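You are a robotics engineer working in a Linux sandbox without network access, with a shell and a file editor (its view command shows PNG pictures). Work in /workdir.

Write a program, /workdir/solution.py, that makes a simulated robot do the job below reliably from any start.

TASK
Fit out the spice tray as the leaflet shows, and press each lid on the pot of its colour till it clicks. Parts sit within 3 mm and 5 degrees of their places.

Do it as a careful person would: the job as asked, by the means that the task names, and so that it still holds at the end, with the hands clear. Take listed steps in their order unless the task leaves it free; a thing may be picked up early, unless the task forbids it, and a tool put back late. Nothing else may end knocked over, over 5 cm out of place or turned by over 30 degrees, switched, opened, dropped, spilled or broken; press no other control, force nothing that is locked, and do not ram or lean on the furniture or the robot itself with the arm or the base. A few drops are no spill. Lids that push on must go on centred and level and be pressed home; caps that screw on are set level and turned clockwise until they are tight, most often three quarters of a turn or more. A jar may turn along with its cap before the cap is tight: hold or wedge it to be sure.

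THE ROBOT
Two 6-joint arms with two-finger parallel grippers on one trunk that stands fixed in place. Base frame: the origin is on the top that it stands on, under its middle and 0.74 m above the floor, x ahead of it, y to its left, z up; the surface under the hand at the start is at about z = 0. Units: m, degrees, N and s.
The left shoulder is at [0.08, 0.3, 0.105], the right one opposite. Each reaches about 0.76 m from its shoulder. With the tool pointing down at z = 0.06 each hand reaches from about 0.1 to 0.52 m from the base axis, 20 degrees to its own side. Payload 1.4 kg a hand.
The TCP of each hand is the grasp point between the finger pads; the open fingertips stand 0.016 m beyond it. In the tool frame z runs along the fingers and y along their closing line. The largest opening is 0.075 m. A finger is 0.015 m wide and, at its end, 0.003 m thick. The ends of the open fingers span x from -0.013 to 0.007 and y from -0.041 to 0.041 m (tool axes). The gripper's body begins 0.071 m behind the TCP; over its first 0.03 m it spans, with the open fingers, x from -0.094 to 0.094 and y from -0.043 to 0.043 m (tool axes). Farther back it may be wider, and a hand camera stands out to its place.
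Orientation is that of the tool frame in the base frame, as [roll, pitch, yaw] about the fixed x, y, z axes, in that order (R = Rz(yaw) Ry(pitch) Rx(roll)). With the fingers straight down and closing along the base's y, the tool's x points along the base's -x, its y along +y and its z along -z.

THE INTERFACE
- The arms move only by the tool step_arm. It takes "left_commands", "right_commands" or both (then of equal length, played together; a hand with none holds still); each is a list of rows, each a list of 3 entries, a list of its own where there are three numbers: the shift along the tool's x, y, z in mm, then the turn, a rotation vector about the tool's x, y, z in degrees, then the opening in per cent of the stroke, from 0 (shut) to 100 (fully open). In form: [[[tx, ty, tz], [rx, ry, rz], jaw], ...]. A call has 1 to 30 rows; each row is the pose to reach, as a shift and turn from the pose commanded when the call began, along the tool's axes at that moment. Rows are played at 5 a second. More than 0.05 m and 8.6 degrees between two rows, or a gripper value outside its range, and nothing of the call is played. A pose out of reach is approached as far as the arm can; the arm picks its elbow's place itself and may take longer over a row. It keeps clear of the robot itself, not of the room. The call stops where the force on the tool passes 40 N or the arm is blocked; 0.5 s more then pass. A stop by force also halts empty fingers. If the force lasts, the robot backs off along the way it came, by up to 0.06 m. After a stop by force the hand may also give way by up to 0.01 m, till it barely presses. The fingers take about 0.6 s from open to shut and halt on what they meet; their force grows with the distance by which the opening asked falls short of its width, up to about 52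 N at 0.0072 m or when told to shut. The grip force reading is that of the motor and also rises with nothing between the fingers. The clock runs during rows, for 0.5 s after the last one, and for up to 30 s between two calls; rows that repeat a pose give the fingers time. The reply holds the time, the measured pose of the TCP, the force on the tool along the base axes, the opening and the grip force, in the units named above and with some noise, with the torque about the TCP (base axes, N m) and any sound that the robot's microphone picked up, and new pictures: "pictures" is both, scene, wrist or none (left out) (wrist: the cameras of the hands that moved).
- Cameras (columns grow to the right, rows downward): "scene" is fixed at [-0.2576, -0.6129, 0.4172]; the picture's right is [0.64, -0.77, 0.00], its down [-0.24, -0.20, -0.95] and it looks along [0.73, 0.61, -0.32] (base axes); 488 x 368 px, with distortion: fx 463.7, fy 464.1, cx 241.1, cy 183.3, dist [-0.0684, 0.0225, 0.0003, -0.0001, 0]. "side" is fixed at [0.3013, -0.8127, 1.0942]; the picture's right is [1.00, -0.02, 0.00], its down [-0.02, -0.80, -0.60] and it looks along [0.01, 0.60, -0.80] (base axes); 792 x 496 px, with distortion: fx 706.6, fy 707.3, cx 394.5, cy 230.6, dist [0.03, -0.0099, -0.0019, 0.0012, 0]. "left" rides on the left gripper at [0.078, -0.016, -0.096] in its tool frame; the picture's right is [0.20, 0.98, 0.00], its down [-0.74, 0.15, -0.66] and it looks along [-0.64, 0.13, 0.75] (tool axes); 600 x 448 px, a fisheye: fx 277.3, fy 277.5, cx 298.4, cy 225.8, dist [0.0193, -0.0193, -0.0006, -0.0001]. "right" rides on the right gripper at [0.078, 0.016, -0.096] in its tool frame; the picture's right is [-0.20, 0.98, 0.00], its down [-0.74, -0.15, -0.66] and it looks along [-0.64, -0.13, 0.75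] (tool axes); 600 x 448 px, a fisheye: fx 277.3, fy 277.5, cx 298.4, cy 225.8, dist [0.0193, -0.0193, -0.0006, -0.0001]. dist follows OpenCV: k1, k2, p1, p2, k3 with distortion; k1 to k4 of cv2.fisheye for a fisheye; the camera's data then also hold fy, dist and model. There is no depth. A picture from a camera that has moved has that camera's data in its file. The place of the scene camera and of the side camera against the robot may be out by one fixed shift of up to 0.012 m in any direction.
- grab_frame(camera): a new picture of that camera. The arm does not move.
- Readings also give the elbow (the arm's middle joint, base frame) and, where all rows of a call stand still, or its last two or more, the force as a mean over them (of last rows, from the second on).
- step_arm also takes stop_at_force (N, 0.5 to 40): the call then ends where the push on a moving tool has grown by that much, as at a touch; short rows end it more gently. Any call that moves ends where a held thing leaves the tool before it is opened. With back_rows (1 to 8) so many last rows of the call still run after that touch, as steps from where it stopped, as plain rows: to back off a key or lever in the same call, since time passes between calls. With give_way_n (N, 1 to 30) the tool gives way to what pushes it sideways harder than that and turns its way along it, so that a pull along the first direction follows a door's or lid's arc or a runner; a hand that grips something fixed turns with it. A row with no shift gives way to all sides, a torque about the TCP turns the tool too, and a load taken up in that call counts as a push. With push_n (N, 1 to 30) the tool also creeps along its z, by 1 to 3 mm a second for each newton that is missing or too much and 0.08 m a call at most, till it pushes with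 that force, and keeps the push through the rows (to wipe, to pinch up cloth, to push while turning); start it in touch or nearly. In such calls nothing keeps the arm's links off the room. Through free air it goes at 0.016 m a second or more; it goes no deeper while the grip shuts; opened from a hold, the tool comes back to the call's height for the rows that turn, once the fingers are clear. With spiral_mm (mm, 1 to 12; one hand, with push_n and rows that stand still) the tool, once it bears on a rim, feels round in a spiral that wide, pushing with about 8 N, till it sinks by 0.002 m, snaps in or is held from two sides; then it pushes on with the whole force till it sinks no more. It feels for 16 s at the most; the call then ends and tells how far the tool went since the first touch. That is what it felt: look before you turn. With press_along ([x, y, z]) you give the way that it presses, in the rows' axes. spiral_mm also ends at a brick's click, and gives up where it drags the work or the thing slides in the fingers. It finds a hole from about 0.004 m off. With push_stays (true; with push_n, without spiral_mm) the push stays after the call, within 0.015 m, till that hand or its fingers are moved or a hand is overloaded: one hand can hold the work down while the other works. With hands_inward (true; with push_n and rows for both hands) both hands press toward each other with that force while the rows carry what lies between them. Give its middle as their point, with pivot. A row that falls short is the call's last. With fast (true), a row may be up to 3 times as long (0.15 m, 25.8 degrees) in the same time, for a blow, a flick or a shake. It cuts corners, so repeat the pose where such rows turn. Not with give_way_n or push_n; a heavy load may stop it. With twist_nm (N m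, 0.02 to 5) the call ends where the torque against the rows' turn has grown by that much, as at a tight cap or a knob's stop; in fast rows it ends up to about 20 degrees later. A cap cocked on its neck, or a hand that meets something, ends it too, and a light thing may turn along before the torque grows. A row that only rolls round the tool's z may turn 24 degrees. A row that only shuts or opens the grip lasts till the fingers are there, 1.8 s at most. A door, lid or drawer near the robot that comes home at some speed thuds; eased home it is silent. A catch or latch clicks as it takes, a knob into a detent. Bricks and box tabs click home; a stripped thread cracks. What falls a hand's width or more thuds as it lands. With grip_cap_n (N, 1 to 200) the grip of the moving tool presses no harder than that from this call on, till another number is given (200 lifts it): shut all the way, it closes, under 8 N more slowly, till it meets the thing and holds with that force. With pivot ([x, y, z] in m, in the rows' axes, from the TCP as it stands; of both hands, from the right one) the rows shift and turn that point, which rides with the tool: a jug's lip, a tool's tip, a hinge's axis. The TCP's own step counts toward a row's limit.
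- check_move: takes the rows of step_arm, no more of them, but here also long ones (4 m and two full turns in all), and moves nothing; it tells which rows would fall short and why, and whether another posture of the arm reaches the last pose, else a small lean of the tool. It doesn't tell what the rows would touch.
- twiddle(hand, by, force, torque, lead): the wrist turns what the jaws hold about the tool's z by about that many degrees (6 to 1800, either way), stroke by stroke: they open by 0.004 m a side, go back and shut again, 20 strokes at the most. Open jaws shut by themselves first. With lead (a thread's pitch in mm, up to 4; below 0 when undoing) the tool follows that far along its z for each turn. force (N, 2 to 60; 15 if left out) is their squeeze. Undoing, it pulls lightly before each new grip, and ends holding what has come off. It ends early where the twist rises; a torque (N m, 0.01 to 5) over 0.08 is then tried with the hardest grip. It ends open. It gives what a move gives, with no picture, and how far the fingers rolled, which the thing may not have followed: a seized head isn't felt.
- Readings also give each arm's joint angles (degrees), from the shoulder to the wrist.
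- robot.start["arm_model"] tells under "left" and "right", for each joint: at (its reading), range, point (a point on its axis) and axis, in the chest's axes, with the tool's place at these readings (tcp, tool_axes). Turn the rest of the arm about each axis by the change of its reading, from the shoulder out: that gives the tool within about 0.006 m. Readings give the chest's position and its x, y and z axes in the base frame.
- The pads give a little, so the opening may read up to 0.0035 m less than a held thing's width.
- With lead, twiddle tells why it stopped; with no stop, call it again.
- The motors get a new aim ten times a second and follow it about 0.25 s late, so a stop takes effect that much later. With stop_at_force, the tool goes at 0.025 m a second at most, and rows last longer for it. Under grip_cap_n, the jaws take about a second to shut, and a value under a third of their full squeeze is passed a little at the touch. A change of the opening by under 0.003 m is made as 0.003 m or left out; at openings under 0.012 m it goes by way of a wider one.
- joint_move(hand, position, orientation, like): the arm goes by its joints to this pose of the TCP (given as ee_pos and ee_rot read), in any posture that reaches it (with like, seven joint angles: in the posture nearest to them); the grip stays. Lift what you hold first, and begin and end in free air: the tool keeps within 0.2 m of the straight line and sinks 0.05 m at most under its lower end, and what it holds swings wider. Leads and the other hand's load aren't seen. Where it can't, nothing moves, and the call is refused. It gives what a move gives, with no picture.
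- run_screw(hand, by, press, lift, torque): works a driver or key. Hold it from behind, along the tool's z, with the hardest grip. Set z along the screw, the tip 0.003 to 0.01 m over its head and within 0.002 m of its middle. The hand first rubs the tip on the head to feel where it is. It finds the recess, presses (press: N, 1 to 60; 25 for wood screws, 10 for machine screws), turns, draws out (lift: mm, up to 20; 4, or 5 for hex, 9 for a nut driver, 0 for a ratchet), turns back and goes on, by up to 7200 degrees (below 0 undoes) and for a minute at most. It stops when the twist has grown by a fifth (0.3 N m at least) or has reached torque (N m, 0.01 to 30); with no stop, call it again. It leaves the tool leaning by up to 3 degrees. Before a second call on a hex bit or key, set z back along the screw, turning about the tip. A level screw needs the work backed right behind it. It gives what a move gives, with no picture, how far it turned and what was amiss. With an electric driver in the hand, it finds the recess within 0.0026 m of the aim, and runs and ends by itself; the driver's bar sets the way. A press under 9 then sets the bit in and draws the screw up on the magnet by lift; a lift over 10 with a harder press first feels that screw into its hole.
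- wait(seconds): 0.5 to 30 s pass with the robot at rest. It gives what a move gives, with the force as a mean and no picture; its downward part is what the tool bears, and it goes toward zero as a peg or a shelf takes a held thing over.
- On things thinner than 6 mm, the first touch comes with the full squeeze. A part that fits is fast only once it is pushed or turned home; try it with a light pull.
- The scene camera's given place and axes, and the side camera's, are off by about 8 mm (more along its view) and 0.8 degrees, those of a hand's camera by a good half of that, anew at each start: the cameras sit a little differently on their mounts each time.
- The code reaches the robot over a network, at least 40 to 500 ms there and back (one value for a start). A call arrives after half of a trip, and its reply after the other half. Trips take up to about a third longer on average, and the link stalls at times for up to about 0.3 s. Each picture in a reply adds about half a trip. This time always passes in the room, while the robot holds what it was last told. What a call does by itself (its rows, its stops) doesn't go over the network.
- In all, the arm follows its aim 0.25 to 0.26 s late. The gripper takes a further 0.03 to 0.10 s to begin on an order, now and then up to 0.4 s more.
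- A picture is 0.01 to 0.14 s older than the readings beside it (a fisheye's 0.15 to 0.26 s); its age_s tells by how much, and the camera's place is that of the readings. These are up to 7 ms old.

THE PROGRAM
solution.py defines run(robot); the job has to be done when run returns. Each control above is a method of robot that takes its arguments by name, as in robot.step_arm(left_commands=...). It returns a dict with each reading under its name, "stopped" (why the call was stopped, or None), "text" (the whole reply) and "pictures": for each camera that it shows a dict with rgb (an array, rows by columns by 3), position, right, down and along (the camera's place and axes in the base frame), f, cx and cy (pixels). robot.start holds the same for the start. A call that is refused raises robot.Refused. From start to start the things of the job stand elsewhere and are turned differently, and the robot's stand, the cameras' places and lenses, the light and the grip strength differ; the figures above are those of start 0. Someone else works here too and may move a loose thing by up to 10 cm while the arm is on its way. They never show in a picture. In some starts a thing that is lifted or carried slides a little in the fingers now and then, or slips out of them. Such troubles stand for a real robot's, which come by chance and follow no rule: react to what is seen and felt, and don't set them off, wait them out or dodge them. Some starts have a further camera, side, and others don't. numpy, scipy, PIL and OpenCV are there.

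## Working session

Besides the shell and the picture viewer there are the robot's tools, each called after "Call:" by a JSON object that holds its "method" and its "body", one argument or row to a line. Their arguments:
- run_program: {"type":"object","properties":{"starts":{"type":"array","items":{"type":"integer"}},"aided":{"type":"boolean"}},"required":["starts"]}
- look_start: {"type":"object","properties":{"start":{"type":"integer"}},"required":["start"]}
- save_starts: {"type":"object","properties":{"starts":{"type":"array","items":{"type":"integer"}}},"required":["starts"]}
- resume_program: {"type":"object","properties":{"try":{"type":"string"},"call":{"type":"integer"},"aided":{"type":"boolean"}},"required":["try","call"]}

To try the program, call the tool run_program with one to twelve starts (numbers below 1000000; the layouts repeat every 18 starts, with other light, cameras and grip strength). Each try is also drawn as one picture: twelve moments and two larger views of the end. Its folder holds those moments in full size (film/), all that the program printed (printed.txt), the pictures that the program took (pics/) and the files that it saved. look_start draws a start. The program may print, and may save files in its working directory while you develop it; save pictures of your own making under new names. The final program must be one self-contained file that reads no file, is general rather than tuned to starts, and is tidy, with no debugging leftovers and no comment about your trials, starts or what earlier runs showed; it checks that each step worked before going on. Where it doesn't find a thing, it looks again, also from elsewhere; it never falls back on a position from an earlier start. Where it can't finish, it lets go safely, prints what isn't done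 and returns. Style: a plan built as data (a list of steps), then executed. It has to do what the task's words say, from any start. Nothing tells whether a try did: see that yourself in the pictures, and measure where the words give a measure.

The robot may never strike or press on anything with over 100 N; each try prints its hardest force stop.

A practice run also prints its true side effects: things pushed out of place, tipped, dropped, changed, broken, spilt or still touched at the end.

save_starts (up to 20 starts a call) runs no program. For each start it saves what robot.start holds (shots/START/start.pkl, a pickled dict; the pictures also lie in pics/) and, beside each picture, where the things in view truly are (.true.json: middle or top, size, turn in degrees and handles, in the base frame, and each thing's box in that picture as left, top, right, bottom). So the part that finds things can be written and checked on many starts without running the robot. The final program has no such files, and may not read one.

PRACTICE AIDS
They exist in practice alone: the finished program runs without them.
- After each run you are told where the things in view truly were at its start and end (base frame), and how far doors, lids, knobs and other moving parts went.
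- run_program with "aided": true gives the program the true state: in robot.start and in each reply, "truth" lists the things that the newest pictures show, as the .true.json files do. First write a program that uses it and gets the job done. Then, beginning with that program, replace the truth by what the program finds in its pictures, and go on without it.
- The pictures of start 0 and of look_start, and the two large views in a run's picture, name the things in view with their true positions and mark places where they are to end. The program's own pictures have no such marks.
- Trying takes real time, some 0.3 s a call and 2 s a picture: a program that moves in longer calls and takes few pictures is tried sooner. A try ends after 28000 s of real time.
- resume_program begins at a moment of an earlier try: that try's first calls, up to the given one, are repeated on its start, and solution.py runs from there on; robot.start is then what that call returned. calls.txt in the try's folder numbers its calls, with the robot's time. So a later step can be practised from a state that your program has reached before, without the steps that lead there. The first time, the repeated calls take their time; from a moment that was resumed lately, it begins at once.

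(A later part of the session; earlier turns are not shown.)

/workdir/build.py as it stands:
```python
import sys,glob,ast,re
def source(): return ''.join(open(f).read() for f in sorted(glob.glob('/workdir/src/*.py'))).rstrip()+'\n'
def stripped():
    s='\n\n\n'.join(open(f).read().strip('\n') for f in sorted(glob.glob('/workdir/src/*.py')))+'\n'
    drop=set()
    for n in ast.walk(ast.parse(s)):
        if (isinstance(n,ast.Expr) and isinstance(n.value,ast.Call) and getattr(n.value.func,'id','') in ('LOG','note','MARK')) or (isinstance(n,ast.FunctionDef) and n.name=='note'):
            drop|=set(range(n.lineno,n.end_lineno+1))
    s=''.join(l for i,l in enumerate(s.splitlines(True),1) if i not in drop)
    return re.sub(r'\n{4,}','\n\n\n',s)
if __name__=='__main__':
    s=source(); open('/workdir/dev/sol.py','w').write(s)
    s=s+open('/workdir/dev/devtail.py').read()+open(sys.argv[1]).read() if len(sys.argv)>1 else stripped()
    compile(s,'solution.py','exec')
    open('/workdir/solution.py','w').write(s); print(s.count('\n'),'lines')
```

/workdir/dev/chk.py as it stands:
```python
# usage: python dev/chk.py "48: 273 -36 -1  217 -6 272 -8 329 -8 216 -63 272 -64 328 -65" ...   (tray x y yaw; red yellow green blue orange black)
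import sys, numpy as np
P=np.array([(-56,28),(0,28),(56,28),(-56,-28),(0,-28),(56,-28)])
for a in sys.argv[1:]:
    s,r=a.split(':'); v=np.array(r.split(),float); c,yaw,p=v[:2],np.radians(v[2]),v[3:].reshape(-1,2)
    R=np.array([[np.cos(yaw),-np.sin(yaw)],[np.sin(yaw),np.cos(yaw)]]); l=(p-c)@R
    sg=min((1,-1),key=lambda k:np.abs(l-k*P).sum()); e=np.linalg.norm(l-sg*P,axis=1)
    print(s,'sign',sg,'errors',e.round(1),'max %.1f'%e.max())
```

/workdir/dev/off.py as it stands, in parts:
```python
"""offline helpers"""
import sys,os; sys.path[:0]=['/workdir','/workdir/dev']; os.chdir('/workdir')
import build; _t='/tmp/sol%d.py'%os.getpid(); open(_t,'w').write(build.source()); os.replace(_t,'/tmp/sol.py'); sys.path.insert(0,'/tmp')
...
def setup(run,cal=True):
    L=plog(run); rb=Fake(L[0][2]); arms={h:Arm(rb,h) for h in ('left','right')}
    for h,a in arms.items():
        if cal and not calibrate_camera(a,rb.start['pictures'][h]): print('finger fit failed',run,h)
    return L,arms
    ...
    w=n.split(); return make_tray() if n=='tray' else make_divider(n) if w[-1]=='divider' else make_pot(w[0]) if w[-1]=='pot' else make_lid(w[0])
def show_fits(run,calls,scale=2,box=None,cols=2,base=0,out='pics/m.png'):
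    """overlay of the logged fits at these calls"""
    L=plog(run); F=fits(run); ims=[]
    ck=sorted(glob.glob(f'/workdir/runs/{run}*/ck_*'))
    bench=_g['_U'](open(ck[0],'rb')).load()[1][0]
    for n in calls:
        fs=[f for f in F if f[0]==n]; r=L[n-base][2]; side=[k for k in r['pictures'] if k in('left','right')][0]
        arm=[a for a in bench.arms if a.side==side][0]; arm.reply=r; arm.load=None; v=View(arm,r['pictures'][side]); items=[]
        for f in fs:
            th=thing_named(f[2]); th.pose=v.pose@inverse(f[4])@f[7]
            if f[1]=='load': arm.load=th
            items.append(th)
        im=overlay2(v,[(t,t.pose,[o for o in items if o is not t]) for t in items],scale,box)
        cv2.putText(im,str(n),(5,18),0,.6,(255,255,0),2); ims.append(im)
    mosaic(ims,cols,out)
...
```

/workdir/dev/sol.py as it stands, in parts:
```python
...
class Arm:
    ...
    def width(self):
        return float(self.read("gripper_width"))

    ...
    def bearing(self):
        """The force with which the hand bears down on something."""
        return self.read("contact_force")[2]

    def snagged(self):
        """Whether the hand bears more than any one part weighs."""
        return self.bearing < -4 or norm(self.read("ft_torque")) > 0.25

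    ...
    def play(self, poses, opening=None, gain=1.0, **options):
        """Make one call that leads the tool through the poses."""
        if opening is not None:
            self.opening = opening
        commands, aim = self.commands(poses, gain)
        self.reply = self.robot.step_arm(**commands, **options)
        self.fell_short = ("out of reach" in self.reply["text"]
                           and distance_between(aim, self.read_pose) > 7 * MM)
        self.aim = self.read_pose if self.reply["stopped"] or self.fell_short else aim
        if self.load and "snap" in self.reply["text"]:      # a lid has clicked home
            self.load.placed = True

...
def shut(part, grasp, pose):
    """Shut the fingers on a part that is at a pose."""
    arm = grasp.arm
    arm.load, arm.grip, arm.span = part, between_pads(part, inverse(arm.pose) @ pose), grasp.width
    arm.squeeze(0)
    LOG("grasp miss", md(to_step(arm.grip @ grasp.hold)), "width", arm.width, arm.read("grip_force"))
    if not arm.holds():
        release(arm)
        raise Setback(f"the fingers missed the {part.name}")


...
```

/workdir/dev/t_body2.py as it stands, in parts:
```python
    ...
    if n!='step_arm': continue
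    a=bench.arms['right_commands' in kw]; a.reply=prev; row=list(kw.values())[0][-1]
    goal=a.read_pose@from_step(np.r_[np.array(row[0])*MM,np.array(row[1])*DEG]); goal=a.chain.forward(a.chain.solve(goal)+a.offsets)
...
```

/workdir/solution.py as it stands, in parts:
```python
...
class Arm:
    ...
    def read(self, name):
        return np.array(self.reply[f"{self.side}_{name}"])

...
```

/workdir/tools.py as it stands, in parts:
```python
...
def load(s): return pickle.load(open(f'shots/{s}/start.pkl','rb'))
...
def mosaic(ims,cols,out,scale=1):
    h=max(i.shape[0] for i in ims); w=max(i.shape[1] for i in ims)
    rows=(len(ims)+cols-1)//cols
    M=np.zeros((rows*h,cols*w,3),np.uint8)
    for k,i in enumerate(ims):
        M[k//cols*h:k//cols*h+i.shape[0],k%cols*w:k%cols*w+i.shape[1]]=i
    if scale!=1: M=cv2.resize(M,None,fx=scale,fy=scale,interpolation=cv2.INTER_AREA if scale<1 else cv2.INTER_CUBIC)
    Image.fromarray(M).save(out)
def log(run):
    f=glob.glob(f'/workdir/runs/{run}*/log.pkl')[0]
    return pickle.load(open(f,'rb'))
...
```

View /workdir/runs/048_start70008/film.png

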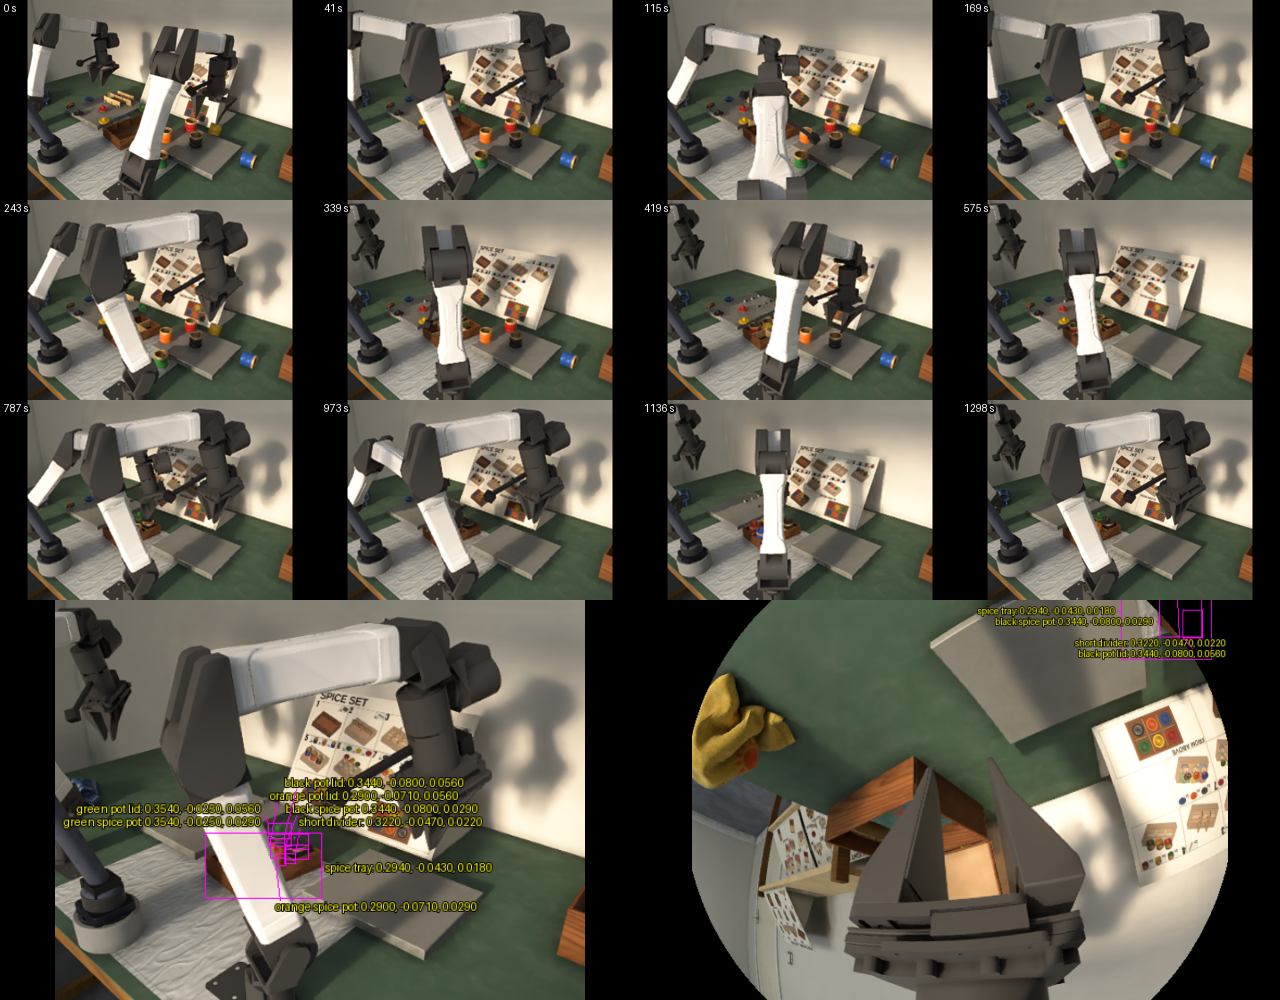

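```bash
cd /workdir && grep -l "left the tool" runs/*/printed.txt | while read f; do s=${f#*start}; s=${s%/*}; echo "$f layout $((s%18)) $(grep 'left the tool' $f | cut -c1-75 | tr '\n' ' ')"; done; for d in runs/0[34]*; do s=${d#*start}; [ $((s%18)) = 6 ] && { echo $d; cat $d/printed.txt | cut -c1-100; }; done; cat > /tmp/t6.py <<'E'
import sys; sys.path.insert(0,'/workdir/dev')
from off import *
import pickle
f=open('runs/046_start132/log.pk','rb'); ims=[]
for i in range(226):
    n,kw,r=pickle.load(f)
    if 210<=i<=219 and n=='step_arm':
        print(i,[r.get('right_'+k) for k in ('ee_pos','ee_rot','contact_force','ft_torque','gripper_width','grip_force')],r['stopped'])
        if i==216: print(np.array([a+b for a,b,c in kw['right_commands']])[:7])
        if 'right' in (r.get('pictures') or {}):
            im=r['pictures']['right']['rgb'].copy(); cv2.putText(im,str(i),(5,18),0,.6,(255,255,0),2); ims.append(im)
mosaic(ims,2,'pics/m.png')
E
python /tmp/t6.py
```

```text
runs/032_start74/printed.txt layout 2 setback: the right arm was stopped: stopped in row 5 (right hand): the held 
runs/040_start53/printed.txt layout 17 setback: the right arm was stopped: stopped in row 4 (right hand): the held 
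runs/040_start72/printed.txt layout 0 setback: the right arm was stopped: stopped in row 5 (right hand): the held 
runs/042_start104/printed.txt layout 14 setback: the right arm was stopped: stopped in row 11 (right hand): the hel 
runs/043_start117/printed.txt layout 9 setback: the left arm was stopped: stopped in row 3 (left hand): the held t 
runs/045_start130/printed.txt layout 4 setback: the right arm was stopped: stopped in row 4 (right hand): the held 
runs/046_start132/printed.txt layout 6 setback: the right arm was stopped: stopped in row 4 (right hand): the held 
runs/048_start70008/printed.txt layout 6 setback: the right arm was stopped: stopped in row 4 (right hand): the held 
runs/033_start60
setback: the hand does not get to the blue pot
all steps are done
runs/040_start78
setback: the hand does not get to the blue pot
setback: the orange lid is not held as it has to be
setback: the black pot is not in the middle of its cell
all steps are done
runs/041_start204
DROP short divider 6
setback: test drop
runs/043_start114
all steps are done
runs/046_start132
setback: the right arm was stopped: stopped in row 4 (right hand): the held thing left the tool; the
all steps are done
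runs/048_start70008
setback: the right arm was stopped: stopped in row 4 (right hand): the held thing left the tool; the
all steps are done
211 [[0.4026, -0.4822, 0.0663], [-178.7, 9.0, -92.1], [0.3, -0.5, 0.7], [0.01, -0.01, -0.03], 0.0597, 0.0] None
212 [[0.3992, -0.4758, 0.0454], [-179.2, 10.4, -90.6], [0.6, -1.0, 1.1], [0.01, 0.0, -0.02], 0.0597, 0.1] None
213 [[0.402, -0.4699, 0.0304], [-178.8, 10.2, -89.4], [-0.2, -0.5, -0.4], [0.02, -0.01, -0.03], 0.0597, 0.0] None
214 [[0.4023, -0.4695, 0.0303], [-178.7, 9.8, -89.3], [-0.5, 0.3, 1.2], [0.02, 0.03, 0.0], 0.0426, 58.7] None
215 [[0.401, -0.468, 0.0601], [-179.3, 10.1, -89.4], [0.4, 0.0, -0.7], [-0.02, 0.0, 0.0], 0.0426, 59.1] None
216 [[0.4461, -0.4089, 0.1396], [-169.8, -2.4, -77.3], [-2.7, -0.2, -0.8], [0.01, -0.01, 0.04], 0.0, 45.5] stopped in row 4 (right hand): the held thing left the tool; the commanded pose is now the measured one
[[  -5.43   -1.89  -34.36    4.91    2.32   -0.9 ]
 [ -18.78  -10.86  -58.12    8.1     5.16   -3.47]
 [ -46.65  -30.93  -63.68    8.52    8.77   -8.79]
 [ -75.73  -49.3   -62.75    8.4    11.91  -13.85]
 [-106.13  -65.44  -57.97    8.1    14.77  -18.71]
 [-137.91  -78.68  -53.45    8.2    17.51  -23.38]
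 [-170.79  -88.91  -49.17    8.65   20.12  -27.87]]
217 [[0.4462, -0.4086, 0.1398], [-169.7, -2.3, -77.2], [0.2, -0.4, 0.4], [0.02, 0.01, 0.0], 0.0, 45.4] None
218 [[0.4462, -0.4086, 0.1398], [-169.7, -2.3, -77.2], [-0.7, 0.2, -0.5], [-0.01, 0.0, 0.04], 0.0, 44.8] None
219 [[0.4462, -0.4086, 0.1398], [-169.7, -2.3, -77.2], [-0.7, -0.7, 0.3], [-0.02, -0.01, 0.01], 0.0, 45.6] None
```

View /workdir/pics/m.png

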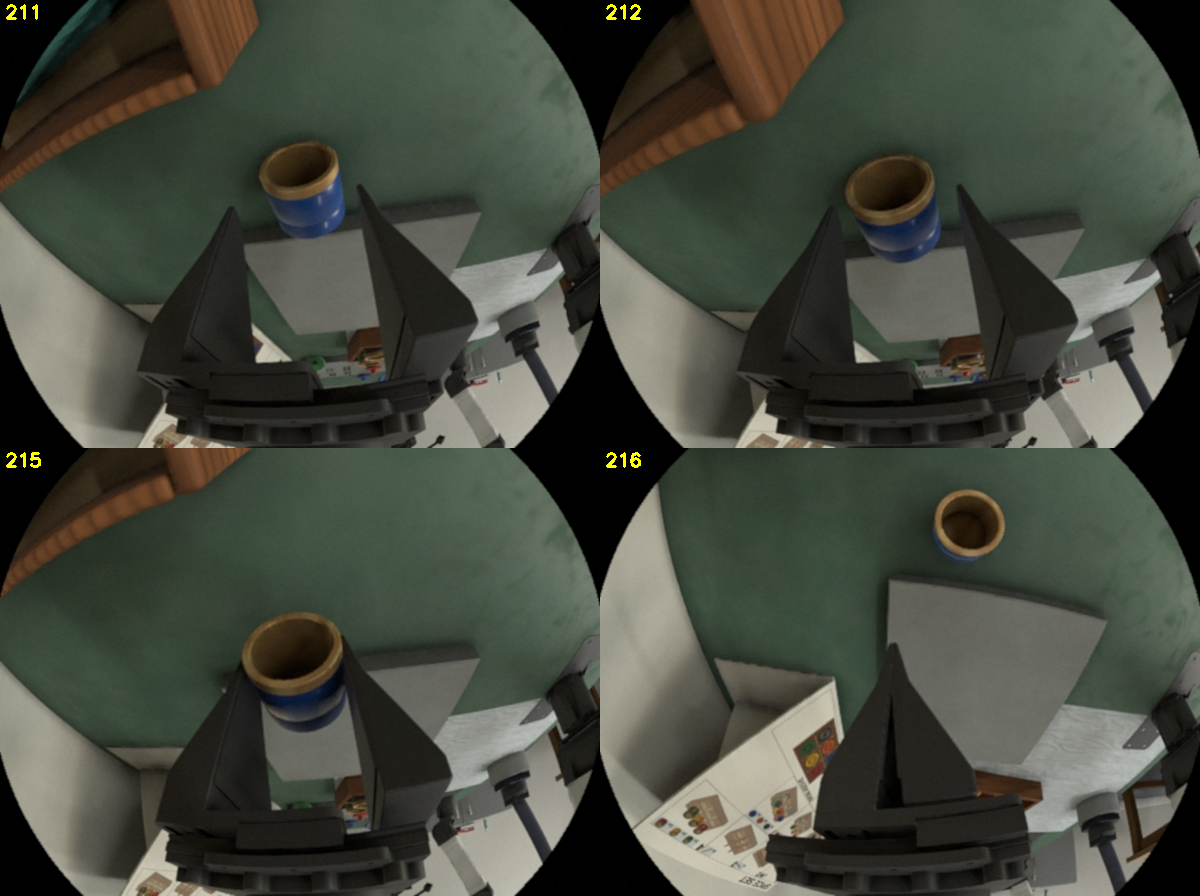

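Call:
{"method": "run_program", "body": {
  "starts": [153,4006,31008,500018,771,88018,999990,2254]
}}

```text
start 153: the program ran to its end; ended at 1043 s after 515 calls; force stops 0; side effects: none; picture: runs/049_start153/film.png
truly, at the start (base frame, m): spice tray middle [0.373, 0.044, 0.018], turned -176.0 degrees; long divider middle [0.446, 0.305, 0.032], turned -90.0 degrees; short divider middle [0.403, 0.305, 0.032], turned -90.0 degrees; short divider middle [0.489, 0.305, 0.032], turned -90.0 degrees; red spice pot middle [0.302, -0.199, 0.039], turned -168.0 degrees; yellow spice pot middle [0.504, -0.278, 0.021], turned -10.0 degrees; green spice pot middle [0.231, -0.076, 0.021], turned 4.0 degrees; blue spice pot middle [0.31, -0.289, 0.039], turned -162.0 degrees; orange spice pot middle [0.295, -0.093, 0.039], turned -3.0 degrees; black spice pot middle [0.433, -0.207, 0.039], turned -145.0 degrees; red pot lid middle [0.341, 0.16, 0.012], turned -4.0 degrees; yellow pot lid middle [0.412, 0.165, 0.016], turned 86.0 degrees; green pot lid middle [0.349, 0.245, 0.03], turned 44.0 degrees; blue pot lid middle [0.382, 0.405, 0.03], turned -117.0 degrees; orange pot lid middle [0.284, 0.412, 0.03], turned 89.0 degrees; black pot lid middle [0.217, 0.231, 0.022], turned -106.0 degrees
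truly, at the end (base frame, m): spice tray middle [0.374, 0.044, 0.018], turned -176.0 degrees; long divider middle [0.374, 0.044, 0.022], turned -176.0 degrees; short divider middle [0.402, 0.046, 0.022], turned 94.0 degrees; short divider middle [0.346, 0.042, 0.022], turned 94.0 degrees; red spice pot middle [0.316, 0.067, 0.029], turned -149.0 degrees; yellow spice pot middle [0.372, 0.072, 0.029], turned 38.0 degrees; green spice pot middle [0.428, 0.076, 0.029], turned 12.0 degrees; blue spice pot middle [0.32, 0.012, 0.029], turned -33.0 degrees; orange spice pot middle [0.376, 0.016, 0.029], turned 23.0 degrees; black spice pot middle [0.431, 0.02, 0.029], turned -101.0 degrees; red pot lid middle [0.316, 0.067, 0.056], turned -30.0 degrees; yellow pot lid middle [0.372, 0.072, 0.056], turned 131.0 degrees; green pot lid middle [0.428, 0.076, 0.056], turned 23.0 degrees; blue pot lid middle [0.32, 0.012, 0.056], turned 178.0 degrees; orange pot lid middle [0.376, 0.016, 0.056], turned 14.0 degrees; black pot lid middle [0.431, 0.02, 0.056], turned 79.0 degrees
setback: the yellow pot is not where it was
all steps are done

start 4006: the program ran to its end; ended at 990 s after 504 calls; force stops 0; side effects: none; picture: runs/049_start4006/film.png
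truly, at the start (base frame, m): spice tray middle [0.28, -0.041, 0.018], turned 3.0 degrees; long divider middle [0.446, 0.205, 0.032], turned -90.0 degrees; short divider middle [0.403, 0.205, 0.032], turned -90.0 degrees; short divider middle [0.489, 0.205, 0.032], turned -90.0 degrees; red spice pot middle [0.413, -0.235, 0.039], turned 176.0 degrees; yellow spice pot middle [0.507, -0.384, 0.021], turned 28.0 degrees; green spice pot middle [0.407, -0.301, 0.039], turned 178.0 degrees; blue spice pot middle [0.345, -0.39, 0.039], turned 165.0 degrees; orange spice pot middle [0.231, -0.169, 0.021], turned 146.0 degrees; black spice pot middle [0.234, -0.268, 0.021], turned 104.0 degrees; red pot lid middle [0.379, 0.103, 0.03], turned -101.0 degrees; yellow pot lid middle [0.29, 0.106, 0.03], turned 115.0 degrees; green pot lid middle [0.338, 0.205, 0.03], turned -90.0 degrees; blue pot lid middle [0.302, 0.283, 0.03], turned -168.0 degrees; orange pot lid middle [0.218, 0.331, 0.021], turned -104.0 degrees; black pot lid middle [0.23, 0.198, 0.03], turned 46.0 degrees
truly, at the end (base frame, m): spice tray middle [0.28, -0.041, 0.018], turned 3.0 degrees; long divider middle [0.28, -0.041, 0.022], turned 3.0 degrees; short divider middle [0.308, -0.039, 0.022], turned -87.0 degrees; short divider middle [0.252, -0.042, 0.022], turned -87.0 degrees; red spice pot middle [0.222, -0.015, 0.029], turned -120.0 degrees; yellow spice pot middle [0.279, -0.013, 0.029], turned 83.0 degrees; green spice pot middle [0.335, -0.01, 0.029], turned -99.0 degrees; blue spice pot middle [0.225, -0.072, 0.029], turned -48.0 degrees; orange spice pot middle [0.281, -0.069, 0.029], turned -115.0 degrees; black spice pot middle [0.337, -0.065, 0.029], turned 167.0 degrees;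 red pot lid middle [0.222, -0.015, 0.056], turned -130.0 degrees; yellow pot lid middle [0.279, -0.013, 0.056], turned 91.0 degrees; green pot lid middle [0.335, -0.01, 0.056], turned -166.0 degrees; blue pot lid middle [0.225, -0.072, 0.056], turned 126.0 degrees; orange pot lid middle [0.281, -0.069, 0.056], turned 130.0 degrees; black pot lid middle [0.337, -0.065, 0.056], turned 2.0 degrees
setback: the tray is not clearly seen
setback: the tray is not clearly seen
setback: the tray is not clearly seen
all steps are done

start 31008: the program ran to its end; ended at 945 s after 543 calls; force stops 0; side effects: none; picture: runs/049_start31008/film.png
truly, at the start (base frame, m): spice tray middle [0.273, -0.036, 0.018], turned -1.0 degrees; long divider middle [0.396, 0.205, 0.032], turned -90.0 degrees; short divider middle [0.353, 0.205, 0.032], turned -90.0 degrees; short divider middle [0.439, 0.205, 0.032], turned -90.0 degrees; red spice pot middle [0.409, -0.348, 0.039], turned -88.0 degrees; yellow spice pot middle [0.442, -0.194, 0.021], turned 95.0 degrees; green spice pot middle [0.322, -0.176, 0.039], turned 157.0 degrees; blue spice pot middle [0.252, -0.403, 0.039], turned 72.0 degrees; orange spice pot middle [0.182, -0.233, 0.021], turned -57.0 degrees; black spice pot middle [0.396, -0.289, 0.039], turned -84.0 degrees; red pot lid middle [0.283, 0.09, 0.03], turned -94.0 degrees; yellow pot lid middle [0.167, 0.141, 0.022], turned 35.0 degrees; green pot lid middle [0.288, 0.205, 0.03], turned -90.0 degrees; blue pot lid middle [0.293, 0.337, 0.021], turned -72.0 degrees; orange pot lid middle [0.369, 0.338, 0.02], turned 128.0 degrees; black pot lid middle [0.212, 0.205, 0.03], turned -90.0 degrees
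truly, at the end (base frame, m): spice tray middle [0.274, -0.035, 0.018], turned -1.0 degrees; long divider middle [0.274, -0.035, 0.022], turned -1.0 degrees; short divider middle [0.301, -0.036, 0.022], turned -91.0 degrees; short divider middle [0.246, -0.035, 0.022], turned -91.0 degrees; red spice pot middle [0.218, -0.008, 0.029], turned -29.0 degrees; yellow spice pot middle [0.273, -0.008, 0.029], turned 34.0 degrees; green spice pot middle [0.329, -0.006, 0.029], turned -174.0 degrees; blue spice pot middle [0.218, -0.062, 0.029], turned -171.0 degrees; orange spice pot middle [0.272, -0.063, 0.029], turned 58.0 degrees; black spice pot middle [0.329, -0.064, 0.029], turned -5.0 degrees; red pot lid middle [0.218, -0.008, 0.056], turned -128.0 degrees; yellow pot lid middle [0.273, -0.008, 0.056], turned -122.0 degrees; green pot lid middle [0.329, -0.006, 0.056], turned -124.0 degrees; blue pot lid middle [0.218, -0.062, 0.056], turned -174.0 degrees; orange pot lid middle [0.272, -0.063, 0.056], turned 43.0 degrees; black pot lid middle [0.329, -0.064, 0.056], turned -129.0 degrees
all steps are done

start 500018: the program ran to its end; ended at 1116 s after 594 calls; force stops 0; side effects: none; picture: runs/049_start500018/film.png
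truly, at the start (base frame, m): spice tray middle [0.348, -0.09, 0.018], turned -90.0 degrees; long divider middle [0.446, 0.155, 0.032], turned -90.0 degrees; short divider middle [0.403, 0.155, 0.032], turned -90.0 degrees; short divider middle [0.489, 0.155, 0.032], turned -90.0 degrees; red spice pot middle [0.29, -0.388, 0.039], turned -140.0 degrees; yellow spice pot middle [0.36, -0.509, 0.022], turned -179.0 degrees; green spice pot middle [0.268, -0.24, 0.039], turned 56.0 degrees; blue spice pot middle [0.457, -0.29, 0.021], turned 124.0 degrees; orange spice pot middle [0.355, -0.223, 0.039], turned 11.0 degrees; black spice pot middle [0.174, -0.32, 0.022], turned -74.0 degrees; red pot lid middle [0.316, 0.049, 0.03], turned -24.0 degrees; yellow pot lid middle [0.24, 0.05, 0.03], turned 139.0 degrees; green pot lid middle [0.338, 0.155, 0.03], turned -90.0 degrees; blue pot lid middle [0.38, 0.264, 0.03], turned 58.0 degrees; orange pot lid middle [0.216, 0.262, 0.021], turned 136.0 degrees; black pot lid middle [0.262, 0.155, 0.03], turned -90.0 degrees
truly, at the end (base frame, m): spice tray middle [0.349, -0.091, 0.018], turned -90.0 degrees; long divider middle [0.349, -0.091, 0.022], turned -90.0 degrees; short divider middle [0.349, -0.119, 0.022], turned 180.0 degrees; short divider middle [0.349, -0.063, 0.022], turned 0.0 degrees; red spice pot middle [0.378, -0.035, 0.029], turned -69.0 degrees; yellow spice pot middle [0.376, -0.092, 0.029], turned -28.0 degrees; green spice pot middle [0.375, -0.147, 0.029], turned 96.0 degrees; blue spice pot middle [0.322, -0.035, 0.029], turned 160.0 degrees; orange spice pot middle [0.321, -0.09, 0.029], turned 34.0 degrees; black spice pot middle [0.321, -0.146, 0.029], turned -106.0 degrees; red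 pot lid middle [0.378, -0.035, 0.056], turned -39.0 degrees; yellow pot lid middle [0.376, -0.092, 0.056], turned 104.0 degrees; green pot lid middle [0.375, -0.147, 0.056], turned -77.0 degrees; blue pot lid middle [0.322, -0.035, 0.056], turned 28.0 degrees; orange pot lid middle [0.321, -0.09, 0.056], turned 13.0 degrees; black pot lid middle [0.321, -0.146, 0.056], turned -118.0 degrees
setback: the green lid lies otherwise than it seemed
setback: the black lid does not come free
all steps are done

start 771: the program ran to its end; ended at 1252 s after 561 calls; force stops 0; side effects: none; picture: runs/049_start771/film.png
truly, at the start (base frame, m): spice tray middle [0.331, -0.037, 0.018], turned -89.0 degrees; long divider middle [0.446, 0.205, 0.032], turned -90.0 degrees; short divider middle [0.403, 0.205, 0.032], turned -90.0 degrees; short divider middle [0.489, 0.205, 0.032], turned -90.0 degrees; red spice pot middle [0.244, -0.257, 0.039], turned 1.0 degrees; yellow spice pot middle [0.452, -0.159, 0.021], turned -174.0 degrees; green spice pot middle [0.172, -0.343, 0.022], turned 91.0 degrees; blue spice pot middle [0.514, -0.343, 0.021], turned -169.0 degrees; orange spice pot middle [0.31, -0.291, 0.039], turned -89.0 degrees; black spice pot middle [0.399, -0.235, 0.039], turned 83.0 degrees; red pot lid middle [0.252, 0.095, 0.03], turned 2.0 degrees; yellow pot lid middle [0.482, 0.047, 0.012], turned 117.0 degrees; green pot lid middle [0.338, 0.205, 0.03], turned -90.0 degrees; blue pot lid middle [0.243, 0.298, 0.03], turned 145.0 degrees; orange pot lid middle [0.403, 0.306, 0.03], turned 21.0 degrees; black pot lid middle [0.213, 0.192, 0.02], turned -148.0 degrees
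truly, at the end (base frame, m): spice tray middle [0.332, -0.039, 0.018], turned -89.0 degrees; long divider middle [0.332, -0.039, 0.022], turned -89.0 degrees; short divider middle [0.333, -0.067, 0.022], turned 1.0 degrees; short divider middle [0.331, -0.011, 0.022], turned 1.0 degrees; red spice pot middle [0.359, 0.017, 0.029], turned 54.0 degrees; yellow spice pot middle [0.36, -0.039, 0.029], turned -145.0 degrees; green spice pot middle [0.361, -0.095, 0.029], turned 105.0 degrees; blue spice pot middle [0.303, 0.015, 0.029], turned -125.0 degrees; orange spice pot middle [0.303, -0.039, 0.029], turned 40.0 degrees; black spice pot middle [0.305, -0.096, 0.029], turned 90.0 degrees; red pot lid middle [0.359, 0.017, 0.056], turned -13.0 degrees; yellow pot lid middle [0.36, -0.039, 0.056], turned 116.0 degrees; green pot lid middle [0.361, -0.095, 0.056], turned -121.0 degrees; blue pot lid middle [0.303, 0.015, 0.056], turned 176.0 degrees; orange pot lid middle [0.303, -0.039, 0.056], turned -28.0 degrees; black pot lid middle [0.305, -0.096, 0.056], turned 53.0 degrees
all steps are done

start 88018: the program ran to its end; ended at 1023 s after 592 calls; force stops 0; side effects: none; picture: runs/049_start88018/film.png
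truly, at the start (base frame, m): spice tray middle [0.369, -0.115, 0.018], turned 12.0 degrees; long divider middle [0.446, 0.155, 0.032], turned -90.0 degrees; short divider middle [0.403, 0.155, 0.032], turned -90.0 degrees; short divider middle [0.489, 0.155, 0.032], turned -90.0 degrees; red spice pot middle [0.23, -0.344, 0.021], turned 164.0 degrees; yellow spice pot middle [0.461, -0.435, 0.039], turned -164.0 degrees; green spice pot middle [0.456, -0.349, 0.039], turned 161.0 degrees; blue spice pot middle [0.355, -0.438, 0.039], turned -140.0 degrees; orange spice pot middle [0.421, -0.256, 0.039], turned 83.0 degrees; black spice pot middle [0.385, -0.338, 0.039], turned 2.0 degrees; red pot lid middle [0.488, 0.053, 0.03], turned -83.0 degrees; yellow pot lid middle [0.262, 0.079, 0.03], turned -90.0 degrees; green pot lid middle [0.328, 0.015, 0.016], turned -28.0 degrees; blue pot lid middle [0.338, 0.231, 0.03], turned -90.0 degrees; orange pot lid middle [0.263, 0.268, 0.03], turned -80.0 degrees; black pot lid middle [0.262, 0.155, 0.03], turned -90.0 degrees
truly, at the end (base frame, m): spice tray middle [0.366, -0.113, 0.018], turned 12.0 degrees; long divider middle [0.366, -0.113, 0.022], turned 12.0 degrees; short divider middle [0.394, -0.108, 0.022], turned -78.0 degrees; short divider middle [0.339, -0.119, 0.022], turned -78.0 degrees; red spice pot middle [0.307, -0.097, 0.029], turned -156.0 degrees; yellow spice pot middle [0.361, -0.086, 0.029], turned -115.0 degrees; green spice pot middle [0.416, -0.075, 0.029], turned -140.0 degrees; blue spice pot middle [0.318, -0.151, 0.029], turned -105.0 degrees; orange spice pot middle [0.371, -0.14, 0.029], turned 49.0 degrees; black spice pot middle [0.427, -0.131, 0.029], turned 103.0 degrees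; red pot lid middle [0.307, -0.097, 0.056], turned -106.0 degrees; yellow pot lid middle [0.361, -0.086, 0.056], turned -121.0 degrees; green pot lid middle [0.416, -0.075, 0.056], turned -48.0 degrees; blue pot lid middle [0.318, -0.151, 0.056], turned -91.0 degrees; orange pot lid middle [0.371, -0.14, 0.056], turned -158.0 degrees; black pot lid middle [0.427, -0.131, 0.056], turned -128.0 degrees
setback: the orange pot is not where it was
all steps are done

start 999990: the program ran to its end; ended at 826 s after 453 calls; force stops 0; side effects: none; picture: runs/049_start999990/film.png
truly, at the start (base frame, m): spice tray middle [0.348, -0.04, 0.018], turned -90.0 degrees; long divider middle [0.446, 0.205, 0.032], turned -90.0 degrees; short divider middle [0.403, 0.205, 0.032], turned -90.0 degrees; short divider middle [0.489, 0.205, 0.032], turned -90.0 degrees; red spice pot middle [0.332, -0.187, 0.039], turned 176.0 degrees; yellow spice pot middle [0.489, -0.358, 0.039], turned 177.0 degrees; green spice pot middle [0.235, -0.241, 0.021], turned 114.0 degrees; blue spice pot middle [0.347, -0.399, 0.039], turned 8.0 degrees; orange spice pot middle [0.3, -0.338, 0.039], turned 162.0 degrees; black spice pot middle [0.373, -0.248, 0.039], turned -83.0 degrees; red pot lid middle [0.348, 0.091, 0.03], turned 81.0 degrees; yellow pot lid middle [0.231, 0.095, 0.03], turned 169.0 degrees; green pot lid middle [0.465, 0.056, 0.012], turned -142.0 degrees; blue pot lid middle [0.369, 0.311, 0.03], turned -132.0 degrees; orange pot lid middle [0.27, 0.297, 0.03], turned -104.0 degrees; black pot lid middle [0.236, 0.217, 0.03], turned 63.0 degrees
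truly, at the end (base frame, m): spice tray middle [0.348, -0.04, 0.018], turned -90.0 degrees; long divider middle [0.348, -0.04, 0.022], turned -90.0 degrees; short divider middle [0.348, -0.068, 0.022], turned 0.0 degrees; short divider middle [0.348, -0.012, 0.022], turned 0.0 degrees; red spice pot middle [0.376, 0.016, 0.029], turned -156.0 degrees; yellow spice pot middle [0.376, -0.041, 0.029], turned -118.0 degrees; green spice pot middle [0.375, -0.097, 0.029], turned 70.0 degrees; blue spice pot middle [0.32, 0.015, 0.029], turned 169.0 degrees; orange spice pot middle [0.321, -0.04, 0.029], turned -59.0 degrees; black spice pot middle [0.32, -0.095, 0.029], turned -73.0 degrees; red pot lid middle [0.376, 0.016, 0.056], turned 76.0 degrees; yellow pot lid middle [0.376, -0.041, 0.056], turned 144.0 degrees; green pot lid middle [0.375, -0.097, 0.056], turned -157.0 degrees; blue pot lid middle [0.32, 0.015, 0.056], turned 180.0 degrees; orange pot lid middle [0.321, -0.04, 0.056], turned -155.0 degrees; black pot lid middle [0.32, -0.095, 0.056], turned 64.0 degrees
setback: the green lid is not where it was
all steps are done

start 2254: the program ran to its end; ended at 1038 s after 498 calls; force stops 0; side effects: none; picture: runs/049_start2254/film.png
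truly, at the start (base frame, m): spice tray middle [0.343, -0.035, 0.018], turned -94.0 degrees; long divider middle [0.444, 0.21, 0.032], turned -88.0 degrees; short divider middle [0.401, 0.208, 0.032], turned -88.0 degrees; short divider middle [0.487, 0.212, 0.032], turned -88.0 degrees; red spice pot middle [0.235, -0.275, 0.021], turned -2.0 degrees; yellow spice pot middle [0.494, -0.403, 0.029], turned -156.0 degrees; green spice pot middle [0.36, -0.216, 0.039], turned -64.0 degrees; blue spice pot middle [0.404, -0.37, 0.039], turned -29.0 degrees; orange spice pot middle [0.454, -0.212, 0.039], turned 37.0 degrees; black spice pot middle [0.217, -0.173, 0.022], turned 88.0 degrees; red pot lid middle [0.356, 0.128, 0.03], turned 47.0 degrees; yellow pot lid middle [0.272, 0.109, 0.03], turned -124.0 degrees; green pot lid middle [0.336, 0.206, 0.03], turned -88.0 degrees; blue pot lid middle [0.333, 0.281, 0.03], turned -88.0 degrees; orange pot lid middle [0.428, 0.341, 0.021], turned -104.0 degrees; black pot lid middle [0.26, 0.202, 0.03], turned -88.0 degrees
truly, at the end (base frame, m): spice tray middle [0.343, -0.035, 0.018], turned -94.0 degrees; long divider middle [0.343, -0.035, 0.022], turned -94.0 degrees; short divider middle [0.342, -0.064, 0.022], turned -4.0 degrees; short divider middle [0.345, -0.008, 0.022], turned -4.0 degrees; red spice pot middle [0.375, 0.019, 0.029], turned 54.0 degrees; yellow spice pot middle [0.371, -0.038, 0.029], turned -94.0 degrees; green spice pot middle [0.366, -0.093, 0.029], turned -32.0 degrees; blue spice pot middle [0.319, 0.021, 0.029], turned 27.0 degrees; orange spice pot middle [0.315, -0.034, 0.029], turned 59.0 degrees; black spice pot middle [0.313, -0.088, 0.029], turned -131.0 degrees;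 red pot lid middle [0.375, 0.019, 0.056], turned 35.0 degrees; yellow pot lid middle [0.371, -0.038, 0.056], turned -154.0 degrees; green pot lid middle [0.366, -0.093, 0.056], turned 141.0 degrees; blue pot lid middle [0.319, 0.021, 0.056], turned -123.0 degrees; orange pot lid middle [0.315, -0.034, 0.056], turned -164.0 degrees; black pot lid middle [0.313, -0.088, 0.056], turned -125.0 degrees
setback: the green lid is not held as it has to be
all steps are done
```

```bash
cd /workdir && md5sum solution.py final_v1.py runs/049_start2254/solution.py && python dev/chk.py "153: 374 44 -176 316 67 372 72 428 76 320 12 376 16 431 20" "4006: 280 -41 3 222 -15 279 -13 335 -10 225 -72 281 -69 337 -65" "31008: 274 -35 -1 218 -8 273 -8 329 -6 218 -62 272 -63 329 -64" "500018: 349 -91 -90 378 -35 376 -92 375 -147 322 -35 321 -90 321 -146" "771: 332 -39 -89 359 17 360 -39 361 -95 303 15 303 -39 305 -96" "88018: 366 -113 12 307 -97 361 -86 416 -75 318 -151 371 -140 427 -131" "999990: 348 -40 -90 376 16 376 -41 375 -97 320 15 321 -40 320 -95" "2254: 343 -35 -94 375 19 371 -38 366 -93 319 21 315 -34 313 -88"; cat runs/04[89]_*/printed.txt | sed -E 's/(green|yellow|red|black|orange|blue) //' | cut -c1-90 | sort | uniq -c | sort -rn
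cat > /tmp/t7.py <<'E'
import sys,glob; sys.path.insert(0,'/workdir/dev')
import cv2,numpy as np
from tools import mosaic
ims=[]
for d in sorted(glob.glob('runs/04[89]_start*')):
    f=sorted(glob.glob(d+'/pics/*_left.png')+glob.glob(d+'/pics/*_right.png'),key=lambda p:int(p.split('/')[-1].split('_')[0]))[-1]
    im=cv2.imread(f)[:,:,::-1][0:270,110:490]; im=(255*(im/255.)**.7).astype(np.uint8).copy()
    cv2.putText(im,d.split('start')[1],(5,260),0,.6,(255,255,0),2); ims.append(im)
mosaic(ims,4,'pics/m.png')
ims=[]
for n in (283,284,288,289,297):
    g=glob.glob('runs/048_start70008/pics/%d_*.png'%n)
    im=cv2.imread(g[0])[:,:,::-1].copy(); cv2.putText(im,str(n),(5,18),0,.6,(255,255,0),2); ims.append(cv2.resize(im,None,fx=.6,fy=.6))
E
python /tmp/t7.py
```

```text
1e28af39fa899b011f8ab5aa05dec093  solution.py
1e28af39fa899b011f8ab5aa05dec093  final_v1.py
1e28af39fa899b011f8ab5aa05dec093  runs/049_start2254/solution.py
153 sign -1 errors [1.  0.1 0.2 0.2 0.1 0.8] max 1.0
4006 sign 1 errors [1.1 0.5 0.6 0.6 0.5 1.1] max 1.1
31008 sign 1 errors [2.  1.8 2.5 0.5 1.5 0.5] max 2.5
500018 sign 1 errors [1.  1.4 2.  1.  1.  1. ] max 2.0
771 sign 1 errors [0.5 0.5 0.5 1.5 1.1 0.5] max 1.5
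88018 sign 1 errors [1.6 0.9 1.5 1.4 0.9 2.3] max 2.3
999990 sign 1 errors [0.  1.  1.4 1.  1.  1. ] max 1.4
2254 sign 1 errors [0.2 1.  1.  1.8 1.  2.1] max 2.1
     16 all steps are done
      3 setback: the tray is not clearly seen
      3 setback: the pot is not where it was
      2 setback: the lid is not where it was
      2 setback: the lid is not held as it has to be
      1 setback: the right arm was stopped: stopped in row 4 (right hand): the held thing left the
      1 setback: the lid lies otherwise than it seemed
      1 setback: the lid does not come free
      1 setback: the hand does not get to the pot
```

View /workdir/pics/m.png

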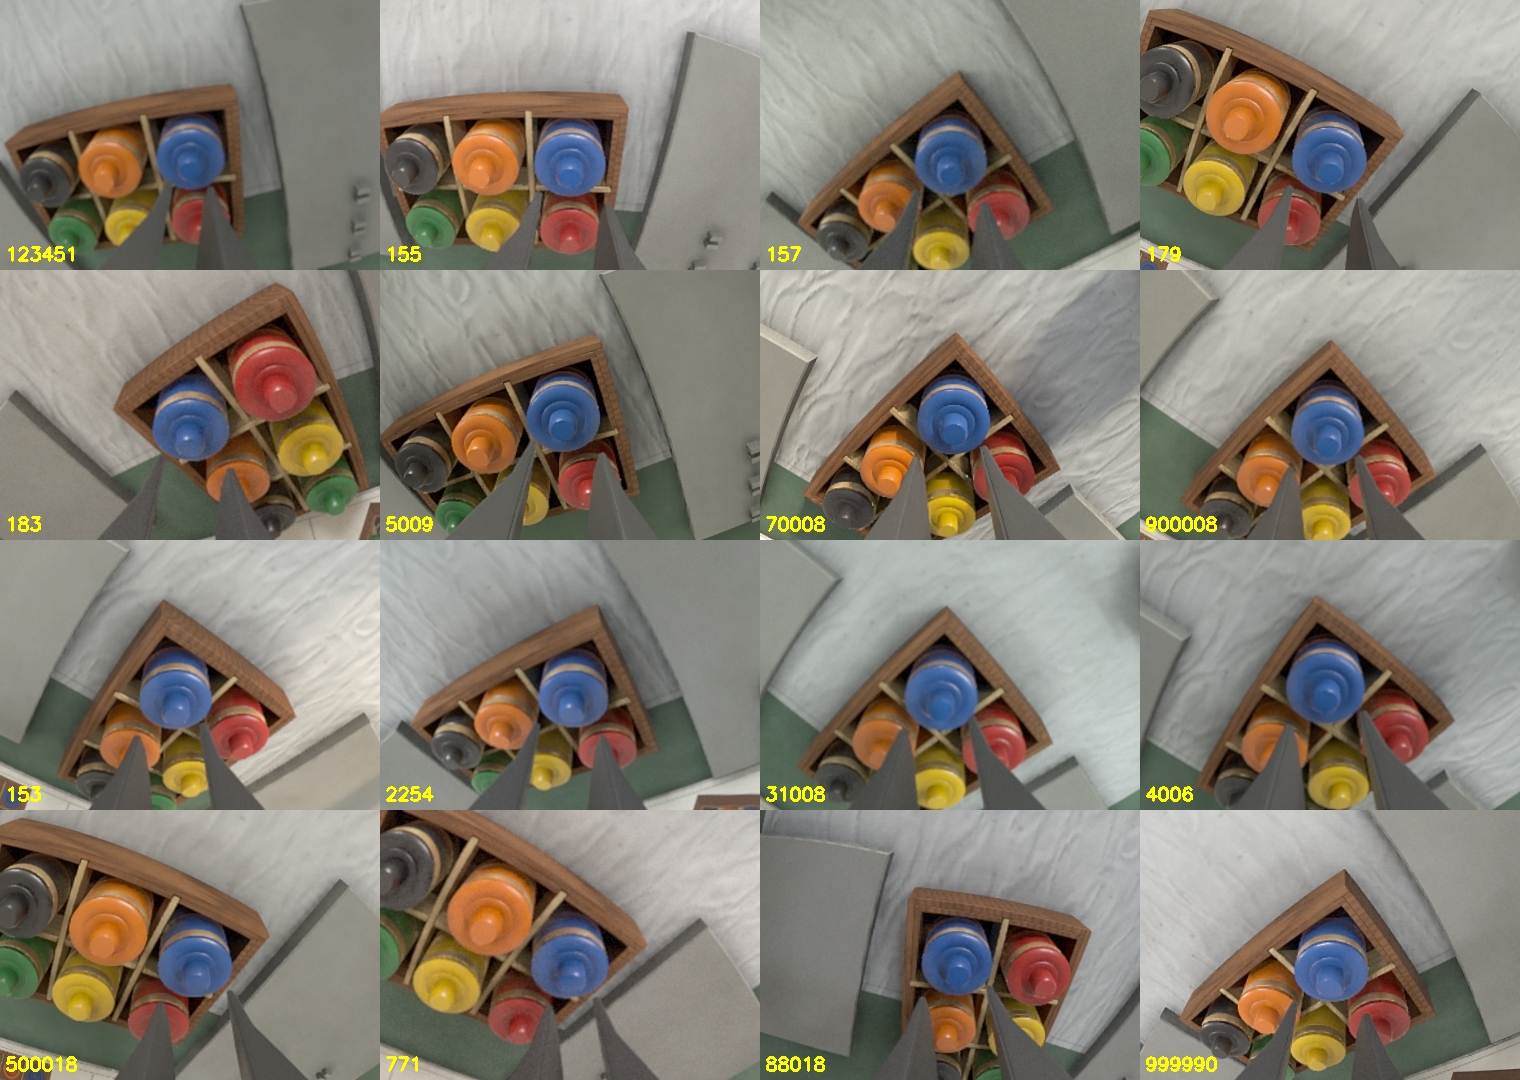

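```bash
cd /workdir && md5sum solution.py final_v1.py 2>/dev/null; wc -l solution.py; python3 -c "import ast;ast.parse(open('solution.py').read());print('parses')"; grep -nE "open\(|np\.load|imread|pickle|truth|imwrite" solution.py | head
```

```text
1e28af39fa899b011f8ab5aa05dec093  solution.py
1e28af39fa899b011f8ab5aa05dec093  final_v1.py
2273 solution.py
parses
```

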